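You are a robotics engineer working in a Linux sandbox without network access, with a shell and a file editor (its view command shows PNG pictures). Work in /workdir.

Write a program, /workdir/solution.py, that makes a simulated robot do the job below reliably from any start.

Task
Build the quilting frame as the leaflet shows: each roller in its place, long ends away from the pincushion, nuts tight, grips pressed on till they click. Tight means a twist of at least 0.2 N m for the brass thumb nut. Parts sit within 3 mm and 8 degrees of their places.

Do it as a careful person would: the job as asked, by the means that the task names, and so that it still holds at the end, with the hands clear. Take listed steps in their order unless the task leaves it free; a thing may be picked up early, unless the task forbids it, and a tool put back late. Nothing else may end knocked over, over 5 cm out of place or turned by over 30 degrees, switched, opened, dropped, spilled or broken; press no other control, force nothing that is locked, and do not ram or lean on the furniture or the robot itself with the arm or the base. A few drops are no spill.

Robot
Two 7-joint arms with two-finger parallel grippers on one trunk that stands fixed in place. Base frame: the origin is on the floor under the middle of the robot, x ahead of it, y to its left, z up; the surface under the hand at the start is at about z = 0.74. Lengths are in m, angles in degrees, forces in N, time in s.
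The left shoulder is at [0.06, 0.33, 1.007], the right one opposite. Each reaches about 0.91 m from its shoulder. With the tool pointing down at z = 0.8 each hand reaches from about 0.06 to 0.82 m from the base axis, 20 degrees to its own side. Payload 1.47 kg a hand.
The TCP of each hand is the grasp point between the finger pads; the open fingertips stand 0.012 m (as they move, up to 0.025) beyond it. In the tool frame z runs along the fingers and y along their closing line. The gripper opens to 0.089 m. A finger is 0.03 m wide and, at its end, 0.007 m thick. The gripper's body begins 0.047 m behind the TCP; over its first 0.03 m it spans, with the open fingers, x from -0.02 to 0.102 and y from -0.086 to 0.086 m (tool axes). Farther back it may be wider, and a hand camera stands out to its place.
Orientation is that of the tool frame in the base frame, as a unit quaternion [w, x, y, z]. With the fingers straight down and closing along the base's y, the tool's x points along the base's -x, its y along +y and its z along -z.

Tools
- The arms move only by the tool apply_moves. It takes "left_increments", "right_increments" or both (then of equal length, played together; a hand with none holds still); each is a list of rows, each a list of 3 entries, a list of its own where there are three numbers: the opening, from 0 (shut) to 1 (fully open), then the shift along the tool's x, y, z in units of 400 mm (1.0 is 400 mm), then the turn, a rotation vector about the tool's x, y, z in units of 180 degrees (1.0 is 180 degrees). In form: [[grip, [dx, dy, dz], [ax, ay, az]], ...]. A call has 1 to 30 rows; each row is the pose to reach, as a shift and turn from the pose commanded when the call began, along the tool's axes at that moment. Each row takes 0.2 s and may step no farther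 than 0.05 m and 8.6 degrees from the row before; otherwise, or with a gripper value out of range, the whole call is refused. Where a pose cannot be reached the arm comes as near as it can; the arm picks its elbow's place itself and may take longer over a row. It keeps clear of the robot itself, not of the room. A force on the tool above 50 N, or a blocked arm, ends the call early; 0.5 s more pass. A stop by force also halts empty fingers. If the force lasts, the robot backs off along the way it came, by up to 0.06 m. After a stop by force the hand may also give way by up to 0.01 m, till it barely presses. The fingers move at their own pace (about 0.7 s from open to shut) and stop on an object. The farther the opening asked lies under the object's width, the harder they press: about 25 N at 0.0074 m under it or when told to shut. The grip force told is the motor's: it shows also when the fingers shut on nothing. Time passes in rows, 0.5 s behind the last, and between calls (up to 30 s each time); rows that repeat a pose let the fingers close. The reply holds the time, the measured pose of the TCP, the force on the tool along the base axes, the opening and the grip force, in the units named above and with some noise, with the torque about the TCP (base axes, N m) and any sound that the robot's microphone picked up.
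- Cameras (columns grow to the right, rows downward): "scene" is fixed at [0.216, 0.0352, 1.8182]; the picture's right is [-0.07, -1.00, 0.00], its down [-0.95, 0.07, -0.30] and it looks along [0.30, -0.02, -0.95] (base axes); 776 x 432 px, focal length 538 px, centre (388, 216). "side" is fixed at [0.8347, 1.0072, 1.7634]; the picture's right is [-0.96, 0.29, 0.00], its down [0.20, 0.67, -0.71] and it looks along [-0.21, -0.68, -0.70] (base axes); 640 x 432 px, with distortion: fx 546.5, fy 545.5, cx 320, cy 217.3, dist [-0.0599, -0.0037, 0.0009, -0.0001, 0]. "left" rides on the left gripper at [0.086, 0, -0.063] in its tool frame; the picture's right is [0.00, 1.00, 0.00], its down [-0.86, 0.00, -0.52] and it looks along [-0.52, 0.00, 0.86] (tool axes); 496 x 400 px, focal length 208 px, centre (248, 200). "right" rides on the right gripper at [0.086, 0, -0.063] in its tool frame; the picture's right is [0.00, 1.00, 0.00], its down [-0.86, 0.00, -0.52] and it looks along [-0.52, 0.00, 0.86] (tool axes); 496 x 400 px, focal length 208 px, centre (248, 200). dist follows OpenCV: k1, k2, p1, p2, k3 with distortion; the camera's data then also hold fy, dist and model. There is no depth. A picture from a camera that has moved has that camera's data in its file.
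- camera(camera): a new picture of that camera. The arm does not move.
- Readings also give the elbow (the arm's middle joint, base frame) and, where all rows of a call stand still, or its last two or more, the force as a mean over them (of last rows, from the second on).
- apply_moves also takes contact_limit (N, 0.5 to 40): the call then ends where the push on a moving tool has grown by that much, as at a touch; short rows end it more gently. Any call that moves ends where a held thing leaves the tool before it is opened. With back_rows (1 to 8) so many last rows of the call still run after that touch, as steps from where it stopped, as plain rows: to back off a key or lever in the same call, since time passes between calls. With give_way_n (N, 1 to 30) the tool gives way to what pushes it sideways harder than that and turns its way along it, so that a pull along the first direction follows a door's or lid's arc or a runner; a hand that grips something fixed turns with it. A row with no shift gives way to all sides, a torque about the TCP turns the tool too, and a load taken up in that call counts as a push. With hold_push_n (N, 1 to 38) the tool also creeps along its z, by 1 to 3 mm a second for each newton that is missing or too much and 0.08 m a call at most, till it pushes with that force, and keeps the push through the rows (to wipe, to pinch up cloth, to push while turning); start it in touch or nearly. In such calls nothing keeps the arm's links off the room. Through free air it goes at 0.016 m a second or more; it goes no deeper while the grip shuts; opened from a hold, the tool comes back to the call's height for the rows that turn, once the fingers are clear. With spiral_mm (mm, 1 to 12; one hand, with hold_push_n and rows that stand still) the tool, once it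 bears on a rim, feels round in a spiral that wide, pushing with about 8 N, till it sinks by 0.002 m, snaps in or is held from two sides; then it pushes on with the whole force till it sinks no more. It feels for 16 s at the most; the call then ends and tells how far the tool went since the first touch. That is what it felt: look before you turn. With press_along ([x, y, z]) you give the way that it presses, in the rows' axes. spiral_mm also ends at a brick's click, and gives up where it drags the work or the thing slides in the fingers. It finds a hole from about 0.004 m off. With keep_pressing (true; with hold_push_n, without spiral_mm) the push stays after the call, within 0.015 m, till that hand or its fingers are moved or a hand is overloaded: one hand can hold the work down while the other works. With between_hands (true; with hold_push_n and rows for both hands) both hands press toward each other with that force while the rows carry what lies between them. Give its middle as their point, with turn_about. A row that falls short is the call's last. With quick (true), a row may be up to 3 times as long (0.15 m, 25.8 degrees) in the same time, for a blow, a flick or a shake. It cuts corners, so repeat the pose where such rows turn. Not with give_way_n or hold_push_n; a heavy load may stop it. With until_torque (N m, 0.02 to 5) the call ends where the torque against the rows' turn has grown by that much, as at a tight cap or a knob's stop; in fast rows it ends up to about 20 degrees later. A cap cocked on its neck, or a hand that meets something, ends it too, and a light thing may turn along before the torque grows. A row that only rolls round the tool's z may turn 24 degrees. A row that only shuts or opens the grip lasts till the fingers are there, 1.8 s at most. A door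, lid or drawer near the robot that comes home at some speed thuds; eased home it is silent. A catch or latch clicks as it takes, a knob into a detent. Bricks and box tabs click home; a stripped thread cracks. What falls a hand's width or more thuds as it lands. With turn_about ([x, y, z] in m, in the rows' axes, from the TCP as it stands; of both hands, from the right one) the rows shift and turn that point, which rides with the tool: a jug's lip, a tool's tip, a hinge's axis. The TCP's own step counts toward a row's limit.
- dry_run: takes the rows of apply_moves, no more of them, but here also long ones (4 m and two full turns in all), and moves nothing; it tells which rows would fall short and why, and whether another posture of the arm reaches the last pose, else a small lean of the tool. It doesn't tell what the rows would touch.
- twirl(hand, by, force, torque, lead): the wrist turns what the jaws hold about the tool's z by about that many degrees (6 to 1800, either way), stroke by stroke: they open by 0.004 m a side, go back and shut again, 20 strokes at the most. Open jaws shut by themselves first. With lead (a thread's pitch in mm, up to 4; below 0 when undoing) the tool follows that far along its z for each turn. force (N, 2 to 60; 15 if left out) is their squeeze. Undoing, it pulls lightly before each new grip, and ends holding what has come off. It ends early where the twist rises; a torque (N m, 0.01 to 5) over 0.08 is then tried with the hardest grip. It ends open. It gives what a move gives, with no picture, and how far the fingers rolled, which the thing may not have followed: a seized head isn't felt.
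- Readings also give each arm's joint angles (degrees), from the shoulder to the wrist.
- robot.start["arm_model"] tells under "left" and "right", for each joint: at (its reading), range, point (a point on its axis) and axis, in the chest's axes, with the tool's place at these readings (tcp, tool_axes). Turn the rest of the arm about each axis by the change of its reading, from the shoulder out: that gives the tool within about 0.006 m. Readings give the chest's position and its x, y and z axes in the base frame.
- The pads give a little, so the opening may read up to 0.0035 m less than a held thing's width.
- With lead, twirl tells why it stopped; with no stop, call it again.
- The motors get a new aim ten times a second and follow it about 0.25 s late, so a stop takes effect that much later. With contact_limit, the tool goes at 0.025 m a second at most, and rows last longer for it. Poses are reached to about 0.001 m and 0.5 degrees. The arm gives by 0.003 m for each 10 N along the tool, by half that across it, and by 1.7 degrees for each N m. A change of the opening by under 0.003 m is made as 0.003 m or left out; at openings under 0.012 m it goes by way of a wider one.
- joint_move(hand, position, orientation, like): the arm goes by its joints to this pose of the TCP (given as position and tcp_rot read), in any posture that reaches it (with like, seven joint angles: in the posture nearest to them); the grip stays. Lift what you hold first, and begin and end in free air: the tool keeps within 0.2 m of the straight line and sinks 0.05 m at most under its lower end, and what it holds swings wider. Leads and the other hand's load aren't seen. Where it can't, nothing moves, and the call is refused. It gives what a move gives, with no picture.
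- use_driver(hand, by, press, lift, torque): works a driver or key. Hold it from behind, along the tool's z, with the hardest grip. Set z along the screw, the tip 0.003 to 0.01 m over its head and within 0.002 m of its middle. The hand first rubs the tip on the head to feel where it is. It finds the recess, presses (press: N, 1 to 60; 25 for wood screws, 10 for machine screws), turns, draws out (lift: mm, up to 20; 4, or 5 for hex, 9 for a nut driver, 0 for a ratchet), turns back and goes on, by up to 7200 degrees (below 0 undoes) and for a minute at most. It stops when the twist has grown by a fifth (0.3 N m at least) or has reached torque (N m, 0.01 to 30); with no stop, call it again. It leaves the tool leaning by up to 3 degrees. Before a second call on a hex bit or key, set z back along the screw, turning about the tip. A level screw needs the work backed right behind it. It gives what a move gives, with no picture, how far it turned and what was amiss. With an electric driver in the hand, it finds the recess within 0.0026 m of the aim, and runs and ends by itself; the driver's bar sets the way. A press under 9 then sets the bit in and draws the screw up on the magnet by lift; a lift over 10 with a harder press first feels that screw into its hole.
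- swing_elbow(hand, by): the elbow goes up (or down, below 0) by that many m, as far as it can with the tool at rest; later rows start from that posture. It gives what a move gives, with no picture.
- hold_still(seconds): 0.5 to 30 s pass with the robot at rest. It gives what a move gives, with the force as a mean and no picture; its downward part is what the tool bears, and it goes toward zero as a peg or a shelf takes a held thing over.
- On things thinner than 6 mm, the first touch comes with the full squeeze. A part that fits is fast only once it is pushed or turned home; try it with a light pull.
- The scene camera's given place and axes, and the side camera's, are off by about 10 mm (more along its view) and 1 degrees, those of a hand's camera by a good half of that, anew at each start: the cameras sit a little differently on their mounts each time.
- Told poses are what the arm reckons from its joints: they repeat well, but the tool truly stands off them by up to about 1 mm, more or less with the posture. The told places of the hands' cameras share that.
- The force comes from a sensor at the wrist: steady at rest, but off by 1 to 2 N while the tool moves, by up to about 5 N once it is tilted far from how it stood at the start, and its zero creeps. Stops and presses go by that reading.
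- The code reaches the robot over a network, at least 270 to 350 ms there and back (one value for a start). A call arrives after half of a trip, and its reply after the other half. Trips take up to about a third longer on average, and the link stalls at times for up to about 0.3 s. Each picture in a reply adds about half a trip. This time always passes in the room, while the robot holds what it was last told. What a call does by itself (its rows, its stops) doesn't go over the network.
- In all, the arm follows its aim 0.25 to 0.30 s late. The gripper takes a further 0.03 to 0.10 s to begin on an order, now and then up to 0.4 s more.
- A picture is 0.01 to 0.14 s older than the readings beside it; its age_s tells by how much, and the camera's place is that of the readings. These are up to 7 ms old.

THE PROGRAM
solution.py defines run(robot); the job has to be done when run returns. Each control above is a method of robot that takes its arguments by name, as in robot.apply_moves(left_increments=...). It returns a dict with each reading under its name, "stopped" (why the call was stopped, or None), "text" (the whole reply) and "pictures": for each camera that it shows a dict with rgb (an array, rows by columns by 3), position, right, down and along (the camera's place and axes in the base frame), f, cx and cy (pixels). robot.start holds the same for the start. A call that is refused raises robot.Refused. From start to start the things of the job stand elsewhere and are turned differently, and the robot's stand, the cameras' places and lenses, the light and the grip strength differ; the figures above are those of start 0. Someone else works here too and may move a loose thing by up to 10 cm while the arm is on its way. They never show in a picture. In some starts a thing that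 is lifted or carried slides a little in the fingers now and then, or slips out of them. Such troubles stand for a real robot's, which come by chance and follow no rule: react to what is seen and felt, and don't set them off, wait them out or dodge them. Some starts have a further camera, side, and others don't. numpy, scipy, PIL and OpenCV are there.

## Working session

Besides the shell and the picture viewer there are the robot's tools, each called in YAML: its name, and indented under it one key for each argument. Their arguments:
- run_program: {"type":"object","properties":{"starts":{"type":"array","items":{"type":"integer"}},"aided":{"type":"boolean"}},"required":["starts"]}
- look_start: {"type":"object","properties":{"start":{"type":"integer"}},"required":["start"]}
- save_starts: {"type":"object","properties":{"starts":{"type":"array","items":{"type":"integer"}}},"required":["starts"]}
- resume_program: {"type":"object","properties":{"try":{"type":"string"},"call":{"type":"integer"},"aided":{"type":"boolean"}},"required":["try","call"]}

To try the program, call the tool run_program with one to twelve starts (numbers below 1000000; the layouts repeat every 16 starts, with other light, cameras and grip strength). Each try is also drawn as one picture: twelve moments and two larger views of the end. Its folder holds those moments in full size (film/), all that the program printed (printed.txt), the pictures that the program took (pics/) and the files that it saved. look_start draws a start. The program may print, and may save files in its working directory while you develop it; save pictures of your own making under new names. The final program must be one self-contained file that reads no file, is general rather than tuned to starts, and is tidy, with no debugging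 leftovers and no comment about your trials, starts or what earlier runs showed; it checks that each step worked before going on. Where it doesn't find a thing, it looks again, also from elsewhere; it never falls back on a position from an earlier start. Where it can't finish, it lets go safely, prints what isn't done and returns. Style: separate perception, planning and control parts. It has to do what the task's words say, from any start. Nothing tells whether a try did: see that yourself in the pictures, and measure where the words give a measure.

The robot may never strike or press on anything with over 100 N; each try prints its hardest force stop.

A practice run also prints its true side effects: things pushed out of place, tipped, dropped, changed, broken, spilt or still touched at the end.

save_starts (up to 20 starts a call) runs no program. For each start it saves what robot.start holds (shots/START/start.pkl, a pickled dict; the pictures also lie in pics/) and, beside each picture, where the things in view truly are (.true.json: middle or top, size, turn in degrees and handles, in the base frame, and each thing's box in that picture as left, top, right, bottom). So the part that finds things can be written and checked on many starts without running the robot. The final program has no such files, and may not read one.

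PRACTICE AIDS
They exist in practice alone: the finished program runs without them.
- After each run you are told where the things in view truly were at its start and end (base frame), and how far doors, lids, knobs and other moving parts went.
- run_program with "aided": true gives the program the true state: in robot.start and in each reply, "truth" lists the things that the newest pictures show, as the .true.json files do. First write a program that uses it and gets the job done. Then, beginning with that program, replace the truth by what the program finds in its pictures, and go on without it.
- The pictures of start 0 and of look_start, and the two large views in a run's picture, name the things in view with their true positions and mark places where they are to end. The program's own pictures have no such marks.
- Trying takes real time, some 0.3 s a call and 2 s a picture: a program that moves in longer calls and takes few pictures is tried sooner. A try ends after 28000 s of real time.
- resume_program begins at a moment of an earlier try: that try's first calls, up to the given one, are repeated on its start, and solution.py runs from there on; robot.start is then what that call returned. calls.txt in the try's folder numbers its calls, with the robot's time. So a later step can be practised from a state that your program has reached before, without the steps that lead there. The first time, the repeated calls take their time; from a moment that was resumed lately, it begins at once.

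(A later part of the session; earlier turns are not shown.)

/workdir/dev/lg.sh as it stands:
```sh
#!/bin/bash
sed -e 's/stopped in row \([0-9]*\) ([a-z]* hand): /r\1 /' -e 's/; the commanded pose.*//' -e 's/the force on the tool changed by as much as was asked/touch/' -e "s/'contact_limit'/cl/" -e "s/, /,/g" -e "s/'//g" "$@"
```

run_program:
  starts: [49,51,52,54,56,58,61,55,53,50,59,60]
  aided: true

```text
start 49: the program ran to its end; ended at 1544 s after 777 calls; force stops 0; side effects: none; picture: runs/021_start49/film.png
truly, at the start (base frame, m): quilting frame base middle [0.557, 0.088, 0.807], turned -90.0 degrees; round leg middle [0.316, 0.132, 0.76], turned -156.0 degrees; round leg middle [0.428, 0.182, 0.766], turned 125.0 degrees; round leg middle [0.37, 0.053, 0.766], turned -86.0 degrees; round leg middle [0.417, 0.053, 0.766], turned -90.0 degrees; notched cheek middle [0.547, -0.147, 0.763], turned -90.0 degrees; top bar middle [0.547, -0.253, 0.752], turned -90.0 degrees; notched cheek middle [0.547, -0.2, 0.763], turned -90.0 degrees; top bar middle [0.558, -0.357, 0.75], turned -104.0 degrees; cloth roller middle [0.517, 0.379, 0.767], turned 90.0 degrees; cloth roller middle [0.517, 0.319, 0.767], turned 90.0 degrees; cloth roller middle [0.517, 0.439, 0.767], turned 90.0 degrees; pincushion middle [0.42, -0.079, 0.765], turned -85.0 degrees; brass thumb nut middle [0.314, 0.227, 0.747], turned -130.0 degrees; brass thumb nut middle [0.395, 0.234, 0.753], turned -145.0 degrees; brass thumb nut middle [0.324, 0.054, 0.748], turned -69.0 degrees
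truly, at the end (base frame, m): quilting frame base middle [0.559, 0.102, 0.807], turned -89.0 degrees; round leg middle [0.635, 0.184, 0.786], turned 175.0 degrees; round leg middle [0.479, 0.18, 0.786], turned 163.0 degrees; round leg middle [0.64, -0.036, 0.786], turned -45.0 degrees; round leg middle [0.484, -0.039, 0.786], turned -112.0 degrees; notched cheek middle [0.558, 0.182, 0.823], turned -88.0 degrees; top bar middle [0.558, 0.183, 0.846], turned -89.0 degrees; notched cheek middle [0.563, -0.038, 0.823], turned -89.0 degrees; top bar middle [0.563, -0.038, 0.846], turned 92.0 degrees; cloth roller middle [0.515, 0.063, 0.833], turned 1.0 degrees; cloth roller middle [0.561, 0.064, 0.833], turned 1.0 degrees; cloth roller middle [0.607, 0.066, 0.833], turned 2.0 degrees; pincushion middle [0.556, 0.233, 0.785], turned 126.0 degrees; brass thumb nut middle [0.635, 0.184, 0.859], turned 123.0 degrees; brass thumb nut middle [0.479, 0.18, 0.859], turned -174.0 degrees; brass thumb nut middle [0.641, -0.036, 0.859], turned 8.0 degrees
Setback: a leg is not where it was.
The frame is built.

start 51: the program ran to its end; ended at 1668 s after 808 calls; force stops 0; side effects: none; picture: runs/021_start51/film.png
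truly, at the start (base frame, m): quilting frame base middle [0.657, 0.088, 0.807], turned -90.0 degrees; round leg middle [0.517, 0.233, 0.766], turned -90.0 degrees; round leg middle [0.517, 0.173, 0.766], turned -90.0 degrees; round leg middle [0.517, 0.113, 0.766], turned -90.0 degrees; round leg middle [0.517, 0.053, 0.766], turned -90.0 degrees; notched cheek middle [0.647, -0.147, 0.763], turned -90.0 degrees; top bar middle [0.647, -0.253, 0.752], turned -90.0 degrees; notched cheek middle [0.523, -0.176, 0.763], turned -177.0 degrees; top bar middle [0.602, -0.351, 0.751], turned 116.0 degrees; cloth roller middle [0.617, 0.379, 0.767], turned 90.0 degrees; cloth roller middle [0.617, 0.319, 0.767], turned 90.0 degrees; cloth roller middle [0.617, 0.439, 0.767], turned 90.0 degrees; pincushion middle [0.518, -0.002, 0.765], turned -150.0 degrees; brass thumb nut middle [0.425, 0.355, 0.751], turned 153.0 degrees; brass thumb nut middle [0.418, 0.23, 0.747], turned -66.0 degrees; brass thumb nut middle [0.445, 0.014, 0.753], turned 54.0 degrees
truly, at the end (base frame, m): quilting frame base middle [0.662, 0.099, 0.807], turned -88.0 degrees; round leg middle [0.582, 0.177, 0.786], turned -161.0 degrees; round leg middle [0.738, 0.182, 0.786], turned 172.0 degrees; round leg middle [0.589, -0.042, 0.786], turned -152.0 degrees; round leg middle [0.744, -0.038, 0.786], turned -133.0 degrees; notched cheek middle [0.659, 0.18, 0.823], turned -89.0 degrees; top bar middle [0.659, 0.179, 0.846], turned -89.0 degrees; notched cheek middle [0.666, -0.041, 0.823], turned 92.0 degrees; top bar middle [0.666, -0.041, 0.846], turned 92.0 degrees; cloth roller middle [0.617, 0.06, 0.833], turned 1.0 degrees; cloth roller middle [0.662, 0.061, 0.833], turned 2.0 degrees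; cloth roller middle [0.709, 0.063, 0.833], turned 2.0 degrees; pincushion middle [0.659, 0.23, 0.785], turned 124.0 degrees; brass thumb nut middle [0.589, -0.043, 0.859], turned 158.0 degrees; brass thumb nut middle [0.738, 0.182, 0.859], turned -2.0 degrees; brass thumb nut middle [0.744, -0.038, 0.859], turned 8.0 degrees
Setback: a nut lies otherwise than it seemed.
The frame is built.

start 52: the program ran to its end; ended at 1824 s after 871 calls; force stops 0; side effects: none; picture: runs/021_start52/film.png
truly, at the start (base frame, m): quilting frame base middle [0.707, 0.138, 0.807], turned -90.0 degrees; round leg middle [0.495, 0.233, 0.766], turned 70.0 degrees; round leg middle [0.567, 0.223, 0.766], turned -90.0 degrees; round leg middle [0.554, -0.047, 0.766], turned -103.0 degrees; round leg middle [0.563, 0.074, 0.766], turned -94.0 degrees; notched cheek middle [0.697, -0.097, 0.763], turned -90.0 degrees; top bar middle [0.697, -0.203, 0.752], turned -90.0 degrees; notched cheek middle [0.697, -0.15, 0.763], turned -90.0 degrees; top bar middle [0.626, -0.295, 0.752], turned -53.0 degrees; cloth roller middle [0.667, 0.429, 0.767], turned 90.0 degrees; cloth roller middle [0.667, 0.369, 0.767], turned 90.0 degrees; cloth roller middle [0.667, 0.489, 0.767], turned 90.0 degrees; pincushion middle [0.564, 0.003, 0.765], turned -90.0 degrees; brass thumb nut middle [0.473, 0.283, 0.748], turned 84.0 degrees; brass thumb nut middle [0.529, 0.285, 0.753], turned 172.0 degrees; brass thumb nut middle [0.472, 0.363, 0.75], turned 81.0 degrees
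truly, at the end (base frame, m): quilting frame base middle [0.705, 0.151, 0.807], turned -91.0 degrees; round leg middle [0.628, 0.232, 0.786], turned 112.0 degrees; round leg middle [0.785, 0.229, 0.786], turned -151.0 degrees; round leg middle [0.624, 0.013, 0.786], turned -145.0 degrees; notched cheek middle [0.707, 0.23, 0.823], turned -91.0 degrees; top bar middle [0.702, 0.01, 0.846], turned -91.0 degrees; notched cheek middle [0.701, 0.011, 0.823], turned -92.0 degrees; top bar middle [0.707, 0.23, 0.846], turned -91.0 degrees; cloth roller middle [0.657, 0.114, 0.833], turned -1.0 degrees; cloth roller middle [0.704, 0.113, 0.833], turned -2.0 degrees; cloth roller middle [0.75, 0.111, 0.833], turned -2.0 degrees; pincushion middle [0.708, 0.281, 0.785], turned 166.0 degrees; brass thumb nut middle [0.624, 0.013, 0.859], turned 20.0 degrees; brass thumb nut middle [0.785, 0.229, 0.859], turned -82.0 degrees; brass thumb nut middle [0.78, 0.009, 0.859], turned 149.0 degrees; brass thumb nut middle [0.629, 0.233, 0.859], turned 4.0 degrees
Setback: a grip is not where it was.
The frame is built.

start 54: the program ran to its end; ended at 1661 s after 804 calls; force stops 0; side effects: none; picture: runs/021_start54/film.png
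truly, at the start (base frame, m): quilting frame base middle [0.557, 0.138, 0.807], turned -90.0 degrees; round leg middle [0.417, 0.283, 0.766], turned -90.0 degrees; round leg middle [0.419, 0.24, 0.766], turned -154.0 degrees; round leg middle [0.404, 0.144, 0.766], turned -47.0 degrees; round leg middle [0.411, 0.094, 0.766], turned 0.0 degrees; notched cheek middle [0.575, -0.097, 0.763], turned 99.0 degrees; top bar middle [0.547, -0.203, 0.752], turned -90.0 degrees; notched cheek middle [0.547, -0.15, 0.763], turned -90.0 degrees; top bar middle [0.472, -0.296, 0.752], turned -131.0 degrees; cloth roller middle [0.517, 0.429, 0.767], turned 90.0 degrees; cloth roller middle [0.517, 0.369, 0.767], turned 90.0 degrees; cloth roller middle [0.517, 0.489, 0.767], turned 90.0 degrees; pincushion middle [0.407, -0.033, 0.765], turned -15.0 degrees; brass thumb nut middle [0.341, 0.327, 0.753], turned -46.0 degrees; brass thumb nut middle [0.362, 0.193, 0.753], turned 147.0 degrees; brass thumb nut middle [0.34, 0.398, 0.753], turned 56.0 degrees
truly, at the end (base frame, m): quilting frame base middle [0.56, 0.15, 0.807], turned -89.0 degrees; round leg middle [0.48, 0.228, 0.786], turned 126.0 degrees; round leg middle [0.636, 0.232, 0.786], turned -157.0 degrees; round leg middle [0.642, 0.011, 0.786], turned -57.0 degrees; round leg middle [0.486, 0.007, 0.786], turned 0.0 degrees; notched cheek middle [0.557, 0.23, 0.823], turned 92.0 degrees; top bar middle [0.559, 0.23, 0.846], turned -89.0 degrees; notched cheek middle [0.564, 0.01, 0.823], turned -89.0 degrees; top bar middle [0.564, 0.01, 0.846], turned -89.0 degrees; cloth roller middle [0.514, 0.111, 0.833], turned 2.0 degrees; cloth roller middle [0.561, 0.112, 0.833], turned 2.0 degrees; cloth roller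 middle [0.607, 0.114, 0.833], turned 2.0 degrees; pincushion middle [0.556, 0.28, 0.785], turned -166.0 degrees; brass thumb nut middle [0.48, 0.227, 0.859], turned -143.0 degrees; brass thumb nut middle [0.642, 0.012, 0.859], turned 103.0 degrees; brass thumb nut middle [0.636, 0.232, 0.859], turned -22.0 degrees
Setback: the pincushion does not go on.
The frame is built.

start 56: the program ran to its end; ended at 2262 s after 1049 calls; force stops 0; side effects: none; picture: runs/021_start56/film.png
truly, at the start (base frame, m): quilting frame base middle [0.557, 0.038, 0.807], turned -90.0 degrees; round leg middle [0.311, 0.247, 0.75], turned 95.0 degrees; round leg middle [0.417, 0.123, 0.766], turned -90.0 degrees; round leg middle [0.404, 0.048, 0.766], turned 106.0 degrees; round leg middle [0.42, -0.212, 0.766], turned 26.0 degrees; notched cheek middle [0.547, -0.197, 0.763], turned -90.0 degrees; top bar middle [0.616, -0.307, 0.752], turned 91.0 degrees; notched cheek middle [0.547, -0.25, 0.763], turned -90.0 degrees; top bar middle [0.547, -0.356, 0.752], turned -90.0 degrees; cloth roller middle [0.517, 0.329, 0.767], turned 90.0 degrees; cloth roller middle [0.517, 0.269, 0.767], turned 90.0 degrees; cloth roller middle [0.517, 0.389, 0.767], turned 90.0 degrees; pincushion middle [0.482, -0.302, 0.765], turned 24.0 degrees; brass thumb nut middle [0.351, 0.1, 0.753], turned 153.0 degrees; brass thumb nut middle [0.318, 0.16, 0.747], turned 110.0 degrees; brass thumb nut middle [0.428, 0.184, 0.753], turned 174.0 degrees
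truly, at the end (base frame, m): quilting frame base middle [0.558, 0.046, 0.807], turned -88.0 degrees; round leg middle [0.634, 0.129, 0.786], turned 77.0 degrees; round leg middle [0.477, 0.124, 0.786], turned -99.0 degrees; round leg middle [0.485, -0.096, 0.786], turned 168.0 degrees; round leg middle [0.641, -0.091, 0.786], turned 82.0 degrees; notched cheek middle [0.555, 0.127, 0.823], turned -88.0 degrees; top bar middle [0.555, 0.126, 0.846], turned 92.0 degrees; notched cheek middle [0.563, -0.094, 0.823], turned -88.0 degrees; top bar middle [0.563, -0.093, 0.846], turned -88.0 degrees; cloth roller middle [0.512, 0.007, 0.833], turned 2.0 degrees; cloth roller middle [0.559, 0.01, 0.833], turned 2.0 degrees; cloth roller middle [0.605, 0.011, 0.833], turned 2.0 degrees; pincushion middle [0.554, 0.177, 0.785], turned -6.0 degrees; brass thumb nut middle [0.641, -0.091, 0.859], turned 23.0 degrees; brass thumb nut middle [0.478, 0.124, 0.859], turned -171.0 degrees; brass thumb nut middle [0.634, 0.129, 0.859], turned 68.0 degrees
Setback: the leg does not go on.
Setback: the leg does not go on.
Setback: the leg has to be taken anew.
Setback: the leg does not go on.
The frame is built.

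start 58: the program ran to its end; ended at 1707 s after 856 calls; force stops 0; side effects: none; picture: runs/021_start58/film.png
truly, at the start (base frame, m): quilting frame base middle [0.607, 0.138, 0.807], turned -90.0 degrees; round leg middle [0.366, 0.25, 0.76], turned -137.0 degrees; round leg middle [0.467, 0.223, 0.766], turned -90.0 degrees; round leg middle [0.483, 0.145, 0.766], turned 15.0 degrees; round leg middle [0.44, 0.069, 0.766], turned 5.0 degrees; notched cheek middle [0.597, -0.097, 0.763], turned -90.0 degrees; top bar middle [0.597, -0.203, 0.752], turned -90.0 degrees; notched cheek middle [0.597, -0.15, 0.763], turned -90.0 degrees; top bar middle [0.573, -0.262, 0.752], turned 95.0 degrees; cloth roller middle [0.567, 0.429, 0.767], turned 90.0 degrees; cloth roller middle [0.567, 0.369, 0.767], turned 90.0 degrees; cloth roller middle [0.567, 0.489, 0.767], turned 90.0 degrees; pincushion middle [0.464, 0.003, 0.765], turned -90.0 degrees; brass thumb nut middle [0.371, 0.119, 0.748], turned 14.0 degrees; brass thumb nut middle [0.385, 0.343, 0.753], turned 172.0 degrees; brass thumb nut middle [0.374, 0.179, 0.751], turned -113.0 degrees
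truly, at the end (base frame, m): quilting frame base middle [0.611, 0.151, 0.807], turned -88.0 degrees; round leg middle [0.686, 0.233, 0.786], turned 177.0 degrees; round leg middle [0.53, 0.228, 0.786], turned -94.0 degrees; round leg middle [0.693, 0.014, 0.786], turned 37.0 degrees; round leg middle [0.537, 0.009, 0.786], turned 18.0 degrees; notched cheek middle [0.608, 0.231, 0.823], turned -88.0 degrees; top bar middle [0.608, 0.231, 0.846], turned -89.0 degrees; notched cheek middle [0.614, 0.011, 0.823], turned -88.0 degrees; top bar middle [0.615, 0.011, 0.846], turned -89.0 degrees; cloth roller middle [0.565, 0.112, 0.833], turned 1.0 degrees; cloth roller middle [0.611, 0.113, 0.833], turned 2.0 degrees; cloth roller middle [0.657, 0.114, 0.833], turned 2.0 degrees; pincushion middle [0.607, 0.28, 0.785], turned 168.0 degrees; brass thumb nut middle [0.686, 0.233, 0.859], turned 116.0 degrees; brass thumb nut middle [0.537, 0.009, 0.859], turned 75.0 degrees; brass thumb nut middle [0.53, 0.229, 0.859], turned -45.0 degrees
Setback: a cheek is not where it was.
Setback: the bar slipped out of the right hand.
Setback: the bar slipped out of the right hand.
Setback: a bar lies otherwise than it seemed.
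The frame is built.

start 61: the program ran to its end; ended at 1775 s after 839 calls; force stops 0; side effects: none; picture: runs/021_start61/film.png
truly, at the start (base frame, m): quilting frame base middle [0.668, 0.074, 0.807], turned -88.0 degrees; round leg middle [0.435, 0.183, 0.766], turned -51.0 degrees; round leg middle [0.457, -0.14, 0.766], turned 66.0 degrees; round leg middle [0.639, -0.157, 0.766], turned -36.0 degrees; round leg middle [0.464, 0.038, 0.766], turned 1.0 degrees; notched cheek middle [0.647, -0.197, 0.763], turned -90.0 degrees; top bar middle [0.647, -0.303, 0.752], turned -90.0 degrees; notched cheek middle [0.647, -0.25, 0.763], turned -90.0 degrees; top bar middle [0.673, -0.44, 0.746], turned -107.0 degrees; cloth roller middle [0.617, 0.329, 0.767], turned 90.0 degrees; cloth roller middle [0.617, 0.269, 0.767], turned 90.0 degrees; cloth roller middle [0.617, 0.389, 0.767], turned 90.0 degrees; pincushion middle [0.501, -0.259, 0.765], turned 164.0 degrees; brass thumb nut middle [0.426, 0.255, 0.751], turned 58.0 degrees; brass thumb nut middle [0.423, 0.134, 0.748], turned 81.0 degrees; brass thumb nut middle [0.423, 0.034, 0.748], turned 1.0 degrees
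truly, at the end (base frame, m): quilting frame base middle [0.668, 0.083, 0.807], turned -87.0 degrees; round leg middle [0.742, 0.167, 0.786], turned 34.0 degrees; round leg middle [0.753, -0.053, 0.786], turned 84.0 degrees; round leg middle [0.597, -0.061, 0.786], turned -109.0 degrees; round leg middle [0.586, 0.158, 0.786], turned 33.0 degrees; notched cheek middle [0.663, 0.163, 0.823], turned -87.0 degrees; top bar middle [0.663, 0.163, 0.846], turned -87.0 degrees; notched cheek middle [0.675, -0.056, 0.823], turned -87.0 degrees; top bar middle [0.674, -0.056, 0.846], turned -87.0 degrees; cloth roller middle [0.623, 0.043, 0.833], turned 3.0 degrees; cloth roller middle [0.669, 0.046, 0.833], turned 3.0 degrees; cloth roller middle [0.715, 0.048, 0.833], turned 3.0 degrees; pincushion middle [0.661, 0.212, 0.785], turned 136.0 degrees; brass thumb nut middle [0.586, 0.159, 0.859], turned 152.0 degrees; brass thumb nut middle [0.742, 0.167, 0.859], turned 102.0 degrees; brass thumb nut middle [0.597, -0.061, 0.859], turned -11.0 degrees
The frame is built.

start 55: the program ran to its end; ended at 1697 s after 800 calls; force stops 0; side effects: none; picture: runs/021_start55/film.png
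truly, at the start (base frame, m): quilting frame base middle [0.607, 0.138, 0.807], turned -90.0 degrees; round leg middle [0.362, 0.063, 0.75], turned -90.0 degrees; round leg middle [0.37, 0.243, 0.76], turned 90.0 degrees; round leg middle [0.417, 0.164, 0.766], turned -46.0 degrees; round leg middle [0.511, -0.055, 0.766], turned 65.0 degrees; notched cheek middle [0.597, -0.097, 0.763], turned -90.0 degrees; top bar middle [0.449, -0.203, 0.752], turned -91.0 degrees; notched cheek middle [0.597, -0.15, 0.763], turned -90.0 degrees; top bar middle [0.597, -0.256, 0.752], turned -90.0 degrees; cloth roller middle [0.567, 0.429, 0.767], turned 90.0 degrees; cloth roller middle [0.567, 0.369, 0.767], turned 90.0 degrees; cloth roller middle [0.567, 0.489, 0.767], turned 90.0 degrees; pincushion middle [0.582, -0.2, 0.765], turned -97.0 degrees; brass thumb nut middle [0.386, 0.332, 0.753], turned -74.0 degrees; brass thumb nut middle [0.373, 0.175, 0.748], turned 168.0 degrees; brass thumb nut middle [0.478, 0.213, 0.753], turned 58.0 degrees
truly, at the end (base frame, m): quilting frame base middle [0.61, 0.153, 0.807], turned -89.0 degrees; round leg middle [0.691, 0.015, 0.786], turned -165.0 degrees; round leg middle [0.531, 0.231, 0.786], turned 100.0 degrees; round leg middle [0.687, 0.235, 0.786], turned -100.0 degrees; round leg middle [0.536, 0.012, 0.786], turned 107.0 degrees; notched cheek middle [0.609, 0.233, 0.823], turned -88.0 degrees; top bar middle [0.609, 0.234, 0.846], turned 91.0 degrees; notched cheek middle [0.615, 0.014, 0.823], turned -89.0 degrees; top bar middle [0.613, 0.014, 0.846], turned -88.0 degrees; cloth roller middle [0.566, 0.115, 0.833], turned 1.0 degrees; cloth roller middle [0.612, 0.116, 0.833], turned 2.0 degrees; cloth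 roller middle [0.658, 0.118, 0.833], turned 2.0 degrees; pincushion middle [0.607, 0.284, 0.785], turned -122.0 degrees; brass thumb nut middle [0.536, 0.011, 0.859], turned 169.0 degrees; brass thumb nut middle [0.53, 0.231, 0.859], turned -177.0 degrees; brass thumb nut middle [0.686, 0.235, 0.859], turned -61.0 degrees
Setback: a nut is not where it was.
The frame is built.

start 53: the program ran to its end; ended at 1504 s after 748 calls; force stops 0; side effects: none; picture: runs/021_start53/film.png
truly, at the start (base frame, m): quilting frame base middle [0.557, 0.088, 0.807], turned -90.0 degrees; round leg middle [0.313, 0.175, 0.76], turned 16.0 degrees; round leg middle [0.315, -0.094, 0.76], turned 163.0 degrees; round leg middle [0.428, 0.082, 0.766], turned -145.0 degrees; round leg middle [0.367, -0.033, 0.766], turned 28.0 degrees; notched cheek middle [0.503, -0.11, 0.763], turned 85.0 degrees; top bar middle [0.547, -0.253, 0.752], turned -90.0 degrees; notched cheek middle [0.507, -0.186, 0.763], turned -107.0 degrees; top bar middle [0.547, -0.306, 0.752], turned -90.0 degrees; cloth roller middle [0.517, 0.379, 0.767], turned 90.0 degrees; cloth roller middle [0.517, 0.319, 0.767], turned 90.0 degrees; cloth roller middle [0.517, 0.439, 0.767], turned 90.0 degrees; pincushion middle [0.414, -0.047, 0.765], turned -90.0 degrees; brass thumb nut middle [0.316, 0.276, 0.753], turned -89.0 degrees; brass thumb nut middle [0.377, 0.218, 0.753], turned 165.0 degrees; brass thumb nut middle [0.314, 0.115, 0.747], turned 68.0 degrees
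truly, at the end (base frame, m): quilting frame base middle [0.561, 0.1, 0.807], turned -88.0 degrees; round leg middle [0.481, 0.177, 0.786], turned -13.0 degrees; round leg middle [0.487, -0.043, 0.786], turned -161.0 degrees; round leg middle [0.637, 0.182, 0.786], turned -127.0 degrees; round leg middle [0.644, -0.038, 0.786], turned 125.0 degrees; notched cheek middle [0.558, 0.179, 0.823], turned -88.0 degrees; top bar middle [0.558, 0.18, 0.846], turned 92.0 degrees; notched cheek middle [0.565, -0.039, 0.823], turned -88.0 degrees; top bar middle [0.566, -0.04, 0.846], turned -88.0 degrees; cloth roller middle [0.516, 0.061, 0.833], turned 1.0 degrees; cloth roller middle [0.562, 0.063, 0.833], turned 2.0 degrees; cloth roller middle [0.608, 0.065, 0.833], turned 2.0 degrees; pincushion middle [0.557, 0.231, 0.785], turned 150.0 degrees; brass thumb nut middle [0.48, 0.177, 0.859], turned 80.0 degrees; brass thumb nut middle [0.636, 0.182, 0.859], turned 126.0 degrees; brass thumb nut middle [0.487, -0.043, 0.859], turned -31.0 degrees
Setback: the pincushion does not go on.
The frame is built.

start 50: the program ran to its end; ended at 1585 s after 800 calls; force stops 0; side effects: none; picture: runs/021_start50/film.png
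truly, at the start (base frame, m): quilting frame base middle [0.557, 0.088, 0.807], turned -90.0 degrees; round leg middle [0.431, 0.204, 0.766], turned -137.0 degrees; round leg middle [0.318, 0.08, 0.76], turned -101.0 degrees; round leg middle [0.406, -0.13, 0.766], turned -43.0 degrees; round leg middle [0.426, 0.099, 0.766], turned -175.0 degrees; notched cheek middle [0.547, -0.147, 0.763], turned -90.0 degrees; top bar middle [0.654, -0.242, 0.752], turned 95.0 degrees; notched cheek middle [0.547, -0.2, 0.763], turned -90.0 degrees; top bar middle [0.547, -0.306, 0.752], turned -90.0 degrees; cloth roller middle [0.517, 0.379, 0.767], turned 90.0 degrees; cloth roller middle [0.517, 0.319, 0.767], turned 90.0 degrees; cloth roller middle [0.517, 0.439, 0.767], turned 90.0 degrees; pincushion middle [0.414, -0.047, 0.765], turned -90.0 degrees; brass thumb nut middle [0.315, 0.287, 0.747], turned 0.0 degrees; brass thumb nut middle [0.356, 0.215, 0.753], turned -155.0 degrees; brass thumb nut middle [0.317, 0.131, 0.747], turned 4.0 degrees
truly, at the end (base frame, m): quilting frame base middle [0.562, 0.106, 0.807], turned -88.0 degrees; round leg middle [0.638, 0.188, 0.786], turned 149.0 degrees; round leg middle [0.643, -0.032, 0.786], turned -105.0 degrees; round leg middle [0.487, -0.036, 0.786], turned -29.0 degrees; round leg middle [0.482, 0.184, 0.786], turned 176.0 degrees; notched cheek middle [0.56, 0.186, 0.823], turned -89.0 degrees; top bar middle [0.559, 0.186, 0.846], turned -89.0 degrees; notched cheek middle [0.565, -0.034, 0.823], turned -89.0 degrees; top bar middle [0.565, -0.034, 0.846], turned -89.0 degrees; cloth roller middle [0.516, 0.068, 0.833], turned 1.0 degrees; cloth roller middle [0.562, 0.068, 0.833], turned 1.0 degrees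; cloth roller middle [0.609, 0.07, 0.833], turned 1.0 degrees; pincushion middle [0.557, 0.236, 0.785], turned 150.0 degrees; brass thumb nut middle [0.481, 0.184, 0.859], turned -120.0 degrees; brass thumb nut middle [0.637, 0.188, 0.859], turned 156.0 degrees; brass thumb nut middle [0.487, -0.036, 0.859], turned 81.0 degrees
Setback: the leg slipped out of the left hand.
Setback: the hand met something over a cheek.
Setback: the grip slipped out of the right hand.
The frame is built.

start 59: the program ran to its end; ended at 1734 s after 855 calls; force stops 0; side effects: none; picture: runs/021_start59/film.png
truly, at the start (base frame, m): quilting frame base middle [0.557, 0.038, 0.807], turned -90.0 degrees; round leg middle [0.338, 0.226, 0.766], turned -45.0 degrees; round leg middle [0.312, 0.101, 0.76], turned -129.0 degrees; round leg middle [0.417, 0.063, 0.766], turned -90.0 degrees; round leg middle [0.407, -0.089, 0.766], turned 108.0 degrees; notched cheek middle [0.574, -0.181, 0.763], turned 99.0 degrees; top bar middle [0.547, -0.303, 0.752], turned -90.0 degrees; notched cheek middle [0.547, -0.25, 0.763], turned -90.0 degrees; top bar middle [0.547, -0.356, 0.752], turned -90.0 degrees; cloth roller middle [0.517, 0.329, 0.767], turned 90.0 degrees; cloth roller middle [0.517, 0.269, 0.767], turned 90.0 degrees; cloth roller middle [0.517, 0.389, 0.767], turned 90.0 degrees; pincushion middle [0.411, -0.239, 0.765], turned -115.0 degrees; brass thumb nut middle [0.379, 0.102, 0.753], turned -77.0 degrees; brass thumb nut middle [0.412, 0.188, 0.753], turned -68.0 degrees; brass thumb nut middle [0.313, -0.152, 0.747], turned 179.0 degrees
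truly, at the end (base frame, m): quilting frame base middle [0.561, 0.051, 0.807], turned -88.0 degrees; round leg middle [0.637, 0.133, 0.786], turned -47.0 degrees; round leg middle [0.48, 0.129, 0.786], turned -150.0 degrees; round leg middle [0.487, -0.091, 0.786], turned -135.0 degrees; round leg middle [0.643, -0.087, 0.786], turned 129.0 degrees; notched cheek middle [0.558, 0.13, 0.823], turned -88.0 degrees; top bar middle [0.559, 0.131, 0.846], turned -89.0 degrees; notched cheek middle [0.565, -0.089, 0.823], turned -88.0 degrees; top bar middle [0.566, -0.089, 0.846], turned -88.0 degrees; cloth roller middle [0.515, 0.012, 0.833], turned 2.0 degrees; cloth roller middle [0.562, 0.013, 0.833], turned 2.0 degrees; cloth roller middle [0.607, 0.015, 0.833], turned 2.0 degrees; pincushion middle [0.557, 0.18, 0.785], turned -125.0 degrees; brass thumb nut middle [0.637, 0.133, 0.859], turned 179.0 degrees; brass thumb nut middle [0.481, 0.129, 0.859], turned -152.0 degrees; brass thumb nut middle [0.643, -0.087, 0.859], turned -173.0 degrees
Setback: the leg slipped out of the left hand.
Setback: the cheek slipped out of the left hand.
Setback: a nut is not where it was.
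The frame is built.

start 60: the program ran to its end; ended at 1668 s after 815 calls; force stops 0; side effects: none; picture: runs/021_start60/film.png
truly, at the start (base frame, m): quilting frame base middle [0.557, 0.138, 0.807], turned -90.0 degrees; round leg middle [0.417, 0.283, 0.766], turned -90.0 degrees; round leg middle [0.348, 0.098, 0.766], turned 92.0 degrees; round leg middle [0.413, 0.063, 0.766], turned -135.0 degrees; round leg middle [0.43, 0.168, 0.766], turned -178.0 degrees; notched cheek middle [0.53, -0.216, 0.763], turned 79.0 degrees; top bar middle [0.506, -0.057, 0.752], turned 88.0 degrees; notched cheek middle [0.609, -0.129, 0.763], turned -81.0 degrees; top bar middle [0.499, -0.289, 0.752], turned 98.0 degrees; cloth roller middle [0.517, 0.429, 0.767], turned 90.0 degrees; cloth roller middle [0.517, 0.369, 0.767], turned 90.0 degrees; cloth roller middle [0.517, 0.489, 0.767], turned 90.0 degrees; pincushion middle [0.414, 0.003, 0.765], turned -90.0 degrees; brass thumb nut middle [0.314, 0.306, 0.747], turned -79.0 degrees; brass thumb nut middle [0.38, 0.279, 0.753], turned 84.0 degrees; brass thumb nut middle [0.323, 0.372, 0.748], turned -143.0 degrees
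truly, at the end (base frame, m): quilting frame base middle [0.561, 0.152, 0.807], turned -88.0 degrees; round leg middle [0.481, 0.229, 0.786], turned -54.0 degrees; round leg middle [0.643, 0.014, 0.786], turned 103.0 degrees; round leg middle [0.487, 0.01, 0.786], turned -144.0 degrees; round leg middle [0.637, 0.234, 0.786], turned 121.0 degrees; notched cheek middle [0.564, 0.011, 0.823], turned 91.0 degrees; top bar middle [0.559, 0.231, 0.846], turned -88.0 degrees; notched cheek middle [0.559, 0.231, 0.823], turned 92.0 degrees; top bar middle [0.566, 0.011, 0.846], turned 91.0 degrees; cloth roller middle [0.516, 0.112, 0.833], turned 1.0 degrees; cloth roller middle [0.561, 0.113, 0.833], turned 1.0 degrees; cloth roller middle [0.608, 0.115, 0.833], turned 2.0 degrees; pincushion middle [0.557, 0.282, 0.785], turned 151.0 degrees; brass thumb nut middle [0.637, 0.234, 0.859], turned 170.0 degrees; brass thumb nut middle [0.643, 0.014, 0.859], turned -3.0 degrees; brass thumb nut middle [0.481, 0.229, 0.859], turned 127.0 degrees
Setback: the nut slipped out of the left hand.
The frame is built.
```

View /workdir/runs/021_start56/film.png

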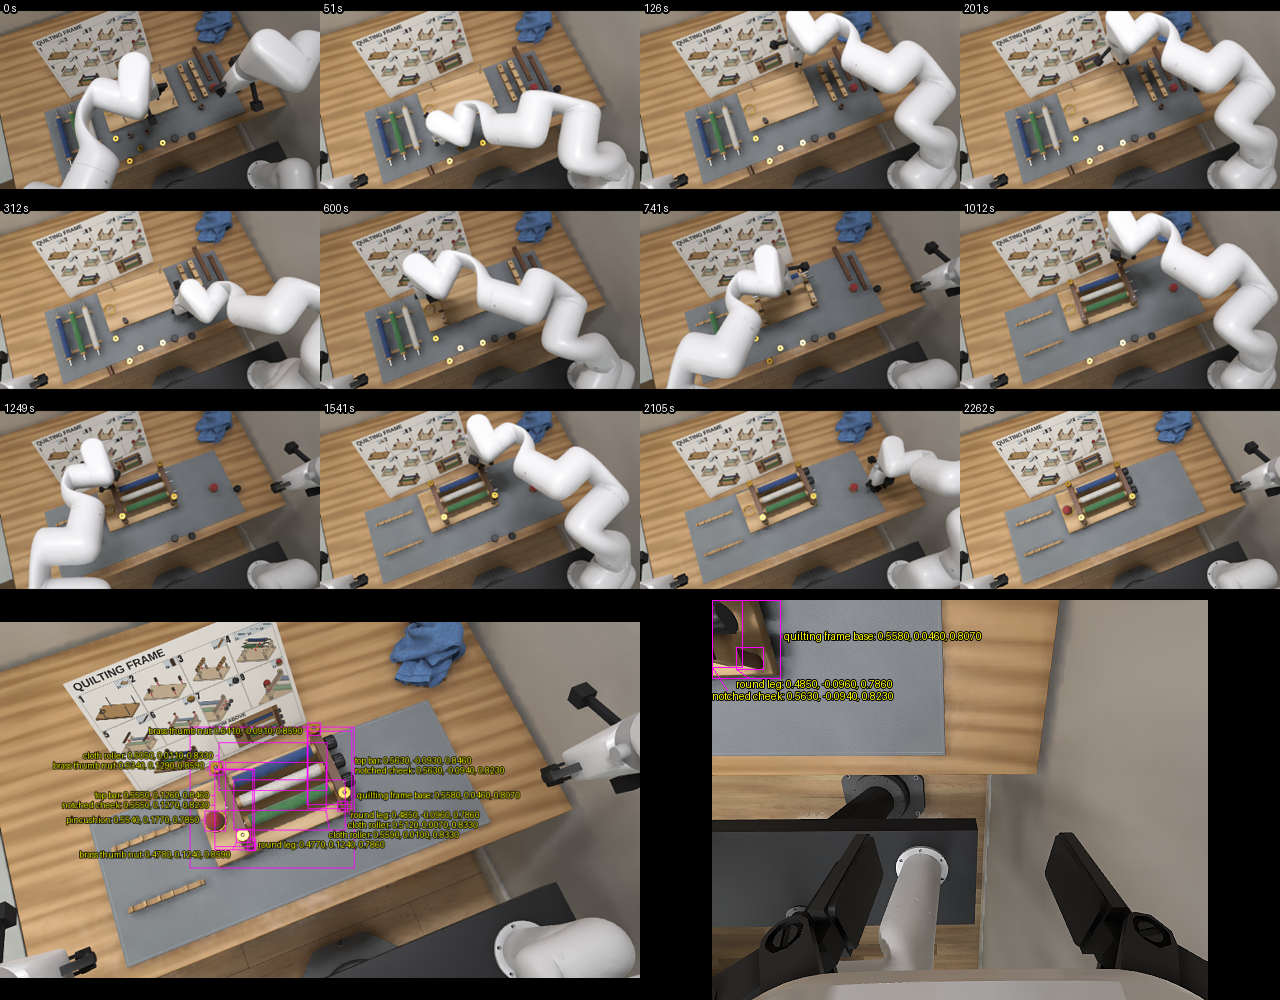

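```bash
cd /workdir; cp -r src bak/src_021; grep -n PRINT runs/021_start56/log.txt; grep -v '^  #' runs/021_start56/log.txt | head -120 | dev/lg.sh | cut -c1-220
```

```text
127:PRINT Setback: the leg does not go on.
171:PRINT Setback: the leg does not go on.
174:PRINT Setback: the leg has to be taken anew.
267:PRINT Setback: the leg does not go on.
1327:PRINT The frame is built.
BUILD
 LOOK [351.5,358.1,741.2]
 LOOK [351.0,148.1,740.6]
 LOOK [350.5,-71.9,740.1]
 LOOK [350.0,-281.9,739.5]
  EXAM blue roller at [515.1,388.1,767.0] -> blue roller [515.0,386.9,766.8] tilt0 s0.75 TRUTH-mine [2.0,2.1,0.2] tilt 90 yaw 90.0 
  EXAM white roller at [518.1,268.1,767.0] -> white roller [515.1,268.1,766.9] tilt0 s0.91 TRUTH-mine [1.9,0.9,0.1] tilt 90 yaw 90.0 
  EXAM green roller at [515.1,328.1,767.0] -> green roller [515.2,328.5,766.8] tilt0 s0.76 TRUTH-mine [1.8,0.5,0.2] tilt 90 yaw 90.0 
  EXAM cheek at [551.1,-247.9,763.0] -> cheek [551.5,-248.7,762.8] tilt0 s0.84 TRUTH-mine [-4.5,-1.3,0.2] tilt 0 yaw -90.0 
  EXAM cheek at [551.1,-193.9,763.0] -> cheek [551.2,-195.9,762.8] tilt0 s0.88 TRUTH-mine [-4.2,-1.1,0.2] tilt 0 yaw -90.0 
  EXAM bar at [554.1,-355.9,752.0] -> bar [551.8,-354.9,751.8] tilt0 s0.94 TRUTH-mine [-4.8,-1.1,0.2] tilt 0 yaw -90.0 
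  EXAM bar at [620.1,-307.9,752.0] -> bar [620.1,-305.6,752.0] tilt5 s0.89 TRUTH-mine [-4.1,-1.4,0.0] tilt 0 yaw 91.0 
  EXAM pincushion at [485.1,-298.9,770.0] -> pincushion [486.3,-300.9,769.8] tilt0 s0.83 TRUTH-mine [-4.3,-1.1,-4.8] tilt 0 yaw 24.0 
  EXAM leg at [422.1,-205.9,766.0] -> leg [424.3,-211.0,765.0] tilt0 s0.84 TRUTH-mine [-4.3,-1.0,1.0] tilt 0 yaw 26.0 
  EXAM leg at [419.1,121.1,766.0] -> leg [422.0,122.1,765.2] tilt0 s0.84 TRUTH-mine [-5.0,0.9,0.8] tilt 0 yaw -90.0 
  EXAM leg at [407.1,43.1,766.0] -> leg [407.8,48.8,765.8] tilt0 s0.87 TRUTH-mine [-3.8,-0.8,0.2] tilt 0 yaw 106.0 
  EXAM leg at [314.1,241.1,766.0] -> leg [316.0,246.1,750.2] tilt90 s0.66 TRUTH-mine [-5.0,0.9,-0.2] tilt 90 yaw 95.0 
  EXAM nut at [323.1,160.1,753.5] -> nut [323.9,160.3,747.1] tilt0 s0.84 TRUTH-mine [-5.9,-0.3,-0.1] tilt 0 yaw 110.0 
  EXAM nut at [353.1,100.1,753.5] -> nut [356.0,99.4,752.8] tilt0 s0.80 TRUTH-mine [-5.0,0.6,0.2] tilt 0 yaw 153.0 
  EXAM nut at [338.1,4.1,753.5] -> nut [340.6,4.4,752.9] tilt0 s0.82 TRUTH-mine [10.4,95.6,0.1] tilt 0 yaw 153.0 
  EXAM nut at [431.1,184.1,753.5] -> nut [432.4,183.9,752.8] tilt0 s0.82 TRUTH-mine [-4.4,0.1,0.2] tilt 0 yaw 174.0 
  EXAM grip at [443.1,-397.9,756.2] -> grip [444.5,-400.6,756.1] tilt0 s0.86 
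  EXAM grip at [323.1,-124.9,756.2] -> grip [321.7,-123.1,751.6] tilt0 s0.79 
  EXAM grip at [341.1,-49.9,756.2] -> grip [339.6,-50.0,755.9] tilt0 s0.86 
SURVEY base [561.3,38.8,746.7] -90.0 missing {} cpu7.1
STATE 18
CHOOSE leg [422.0,122.1,765.2] tilt0 s0.84 seat[-80.0,-78.2] right h30 t-0 c0.6 up0.0 > h60 t0 c2.2 up12.6 
  EXAM leg at [422.0,122.1,765.2] -> leg [420.7,125.3,764.5] tilt1 s0.79 TRUTH-mine [-3.7,-2.3,1.5] tilt 0 yaw -90.0 
 TOOK leg [420.7,125.3,764.5] tilt1 s0.84 place h15 t1 c2.2 up12.6 
 HELD shift [-0.3,-0.0,-0.0] turn [-0.  0. -0.] 
 AIM [484.1,120.1,811.0] base [561.4,38.9] -90.00 seat-base [0.7,1.2,-0.0] 
 FELT offset(tool) [-1.2,-0.0,-0.0] n=34 
 HEIGHT leg -2.4 TRUTH-mine [-4.4,-0.6,0.0] tilt 0 yaw -101.0 
STATE 38
CHOOSE leg [407.8,48.8,765.8] tilt0 s0.87 seat[140.0,78.2] right h15 t-0 c0.6 up0.0 > h60 t-0 c2.1 up12.5 
  EXAM leg at [407.8,48.8,765.8] -> leg [408.2,49.4,765.7] tilt0 s0.81 TRUTH-mine [-4.2,-1.4,0.3] tilt 0 yaw 106.0 
 TOOK leg [408.2,49.4,765.7] tilt0 s0.87 place h60 t0 c2.1 up12.5 
 HELD shift [-0.2,-0.1,-0.0] turn [ 0. -0.  0.] 
 AIM [640.4,-96.6,811.0] base [560.9,42.7] -89.55 seat-base [0.0,-0.0,0.0] 
PRINT Setback: the leg does not go on.
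 HELD shift [-1.2,0.1,4.0] turn [-0. -0. -0.] 
 AIM [640.1,-95.0,814.9] base [563.2,43.7] -90.34 seat-base [-0.1,0.5,-0.0] 
PRINT Setback: the leg does not go on.
PRINT Setback: the leg has to be taken anew.
PUT AWAY right leg
 HELD shift [-0.9,0.1,-0.0] turn [0. 0. 0.] 
STATE 136
CHOOSE leg [429.9,-131.8,766.2] tilt1 s0.00 seat[140.0,-78.2] right h-0 t-0 c0.7 up0.0 > h-15 t-1 c2.1 up12.6 
  EXAM leg at [429.9,-131.8,766.2] -> leg [431.6,-132.0,765.4] tilt0 s0.79 TRUTH-mine [-4.6,-0.0,0.6] tilt 0 yaw 91.0 
 TOOK leg [431.6,-132.0,765.4] tilt0 s0.00 place h75 t0 c2.2 up12.5 
 HELD shift [0.1,-0.0,0.0] turn [ 0. -0.  0.] 
 AIM [481.1,-97.1,811.0] base [559.6,42.6] -90.29 seat-base [0.5,0.1,-0.0] 
 FELT offset(tool) [0.0,0.0,0.0] n=152 
 HEIGHT leg -3.0 TRUTH-mine [-0.9,-5.9,0.0] tilt 0 yaw 166.0 
STATE 157
CHOOSE leg [424.3,-211.0,765.0] tilt0 s0.84 seat[140.0,78.2] right h15 t0 c0.9 up0.0 > h75 t0 c2.1 up12.5 
  EXAM leg at [424.3,-211.0,765.0] -> leg [424.5,-210.4,765.0] tilt0 s0.81 TRUTH-mine [-4.5,-1.6,1.0] tilt 0 yaw 26.0 
 TOOK leg [424.5,-210.4,765.0] tilt0 s0.84 place h75 t0 c2.1 up12.5 
 HELD shift [0.3,-0.2,0.0] turn [-0. -0. -0.] 
 AIM [637.0,-96.3,811.0] base [557.3,42.7] -89.36 seat-base [-0.2,0.4,-0.0] 
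PRINT Setback: the leg does not go on.
 HELD shift [0.1,-0.1,0.0] turn [-0. -0. -0.] 
 AIM [637.1,-96.7,811.0] base [557.3,42.7] -89.38 seat-base [-0.1,0.2,-0.0] 
 FELT offset(tool) [-1.2,-0.0,-0.0] n=215 
 HEIGHT leg -2.3 TRUTH-mine [-1.2,-6.0,0.0] tilt 0 yaw 80.0 
STATE 219
CHOOSE leg [316.0,246.1,750.2] tilt90 s0.66 RELAY right h-175 t-24 c2.9 up1.2 > h-60 t66 c5.0 up0.5 cpu3.4
  EXAM leg at [316.0,246.1,750.2] -> leg [308.4,247.8,748.9] tilt90 s0.69 TRUTH-mine [2.6,-0.8,1.1] tilt 90 yaw 95.0 
 TOOK leg [308.4,247.8,748.9] tilt90 s0.66 place h-60 t66 c5.0 up0.5 
 HELD shift [0.3,0.0,0.0] turn [0. 0. 0.] 
STATE 237
CHOOSE leg [430.1,8.2,766.2] tilt1 s0.00 seat[-80.0,78.2] left h-0 t-0 c0.6 up0.0 > h-74 t-1 c2.1 up12.6 
  EXAM leg at [430.1,8.2,766.2] -> leg [433.6,9.1,765.3] tilt0 s0.77 TRUTH-mine [-4.6,0.9,0.7] tilt 0 yaw 139.0 
 TOOK leg [433.6,9.1,765.3] tilt0 s0.00 place h-74 t0 c2.1 up12.5 
 HELD shift [-0.1,0.1,0.0] turn [-0. -0. -0.] 
 AIM [637.7,113.9,811.0] base [559.0,34.2] -90.08 seat-base [0.3,-0.2,-0.0] 
 FELT offset(tool) [0.0,0.0,0.0] n=254 
 HEIGHT leg -2.0 TRUTH-mine [-2.6,3.8,0.0] tilt 0 yaw 76.0 
STATE 260
CHOOSE cheek [551.2,-195.9,762.8] tilt0 s0.88 seat[-80.0,0.0] right h0 t-0 c2.4 up0.0 > h-0 t0 c0.6 up0.0 
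  EXAM cheek at [551.2,-195.9,762.8] -> cheek [551.1,-196.3,760.9] tilt0 s0.89 TRUTH-mine [-4.1,-0.7,2.1] tilt 0 yaw -90.0 
 TOOK cheek [551.1,-196.3,760.9] tilt0 s0.88 place h-0 t-0 c0.6 up0.0 
 HELD shift [-0.6,0.0,1.0] turn [ 0.  -0.4  0.1] 
 AIM [560.3,119.0,839.9] base [560.6,38.5] -89.74 seat-base [-0.5,0.5,-0.0] 
 FELT offset(tool) [0.0,0.0,0.0] n=277 
 HEIGHT cheek -2.1 TRUTH-mine [-3.0,0.8,-0.0] tilt 0 yaw -90.0 
STATE 281
CHOOSE cheek [551.5,-248.7,762.8] tilt0 s0.84 seat[140.0,0.0] right h0 t-0 c0.6 up0.0 > h0 t0 c0.2 up0.0 
  EXAM cheek at [551.5,-248.7,762.8] -> cheek [550.9,-249.2,760.4] tilt0 s0.88 TRUTH-mine [-3.9,-0.8,2.6] tilt 0 yaw -90.0 
 TOOK cheek [550.9,-249.2,760.4] tilt0 s0.84 place h0 t-0 c0.2 up0.0 
 HELD shift [-0.2,0.0,-0.0] turn [ 0.1 -0.3  0.1] 
 AIM [561.0,-102.4,839.0] base [560.6,37.6] -90.11 seat-base [0.6,-0.0,-0.0] 
 FELT offset(tool) [-3.6,0.0,-0.0] n=312 
 HEIGHT cheek -3.5 TRUTH-mine [-2.3,-0.2,-0.0] tilt 0 yaw -90.0 
STATE 316
CHOOSE blue roller [515.0,386.9,766.8] tilt0 s0.75 seat[30.0,46.0] left h0 t10 c1.5 up0.0 > h-90 t10 c0.4 up0.0 
  EXAM blue roller at [515.0,386.9,766.8] -> blue roller [514.2,388.6,765.8] tilt0 s0.77 TRUTH-mine [2.8,0.4,1.2] tilt 90 yaw 90.0 
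 TOOK blue roller [514.2,388.6,765.8] tilt0 s0.75 place h-90 t10 c0.4 up0.0 
 HELD shift [-0.1,-0.1,0.2] turn [-0.  -0.2  0. ] 
 AIM [604.0,8.4,850.3] base [557.6,38.1] -89.16 seat-base [0.0,0.0,0.0] 
 HELD shift [0.0,-0.0,0.0] turn [ 0.  -0.2 -0. ] 
 AIM [604.6,2.4,850.4] base [559.6,32.2] -89.82 seat-base [-1.0,0.3,0.0] 
 FELT offset(tool) [-1.5,0.0,-0.3] n=336 
 HEIGHT blue roller -2.5 TRUTH-mine [-1.6,3.5,0.0] tilt 90 yaw 1.0 
STATE 340
CHOOSE white roller [515.1,268.1,766.9] tilt0 s0.91 seat[30.0,0.0] left h1 t10 c0.9 up0.0 > h90 t10 c2.6 up0.0 
  EXAM white roller at [515.1,268.1,766.9] -> white roller [514.3,268.7,765.9] tilt0 s0.70 TRUTH-mine [2.7,0.3,1.1] tilt 90 yaw 90.0 
 TOOK white roller [514.3,268.7,765.9] tilt0 s0.91 place h-90 t10 c2.2 up0.0 
 HELD shift [-0.3,-0.1,0.1] turn [-0.  -0.1  0.1] 
 AIM [560.0,-15.9,850.3] base [558.8,34.8] -89.86 seat-base [1.1,-0.1,-0.1] 
 HELD shift [-0.0,0.0,0.1] turn [ 0.  -0.1 -0. ] 
 AIM [559.7,-16.2,850.4] base [558.5,34.7] -89.80 seat-base [1.2,-0.3,-0.1] 
 FELT offset(tool) [0.0,0.0,0.0] n=358 
 HEIGHT white roller -1.1 TRUTH-mine [0.2,3.4,0.0] tilt 90 yaw 0.0 
STATE 362
CHOOSE green roller [515.2,328.5,766.8] tilt0 s0.76 seat[30.0,-46.0] left h-0 t0 c2.1 up0.0 > h-90 t0 c2.1 up0.0 
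  EXAM green roller at [515.2,328.5,766.8] -> green roller [513.8,328.5,765.6] tilt1 s0.84 TRUTH-mine [3.2,0.5,1.4] tilt 90 yaw 90.0 
 TOOK green roller [513.8,328.5,765.6] tilt1 s0.76 place h-90 t-1 c2.1 up0.0 
 HELD shift [0.1,-0.1,0.4] turn [-0.  -0.2 -0.1] 
 AIM [510.9,24.9,850.1] base [558.4,35.0] -89.67 seat-base [-1.6,0.2,-0.0] 
```

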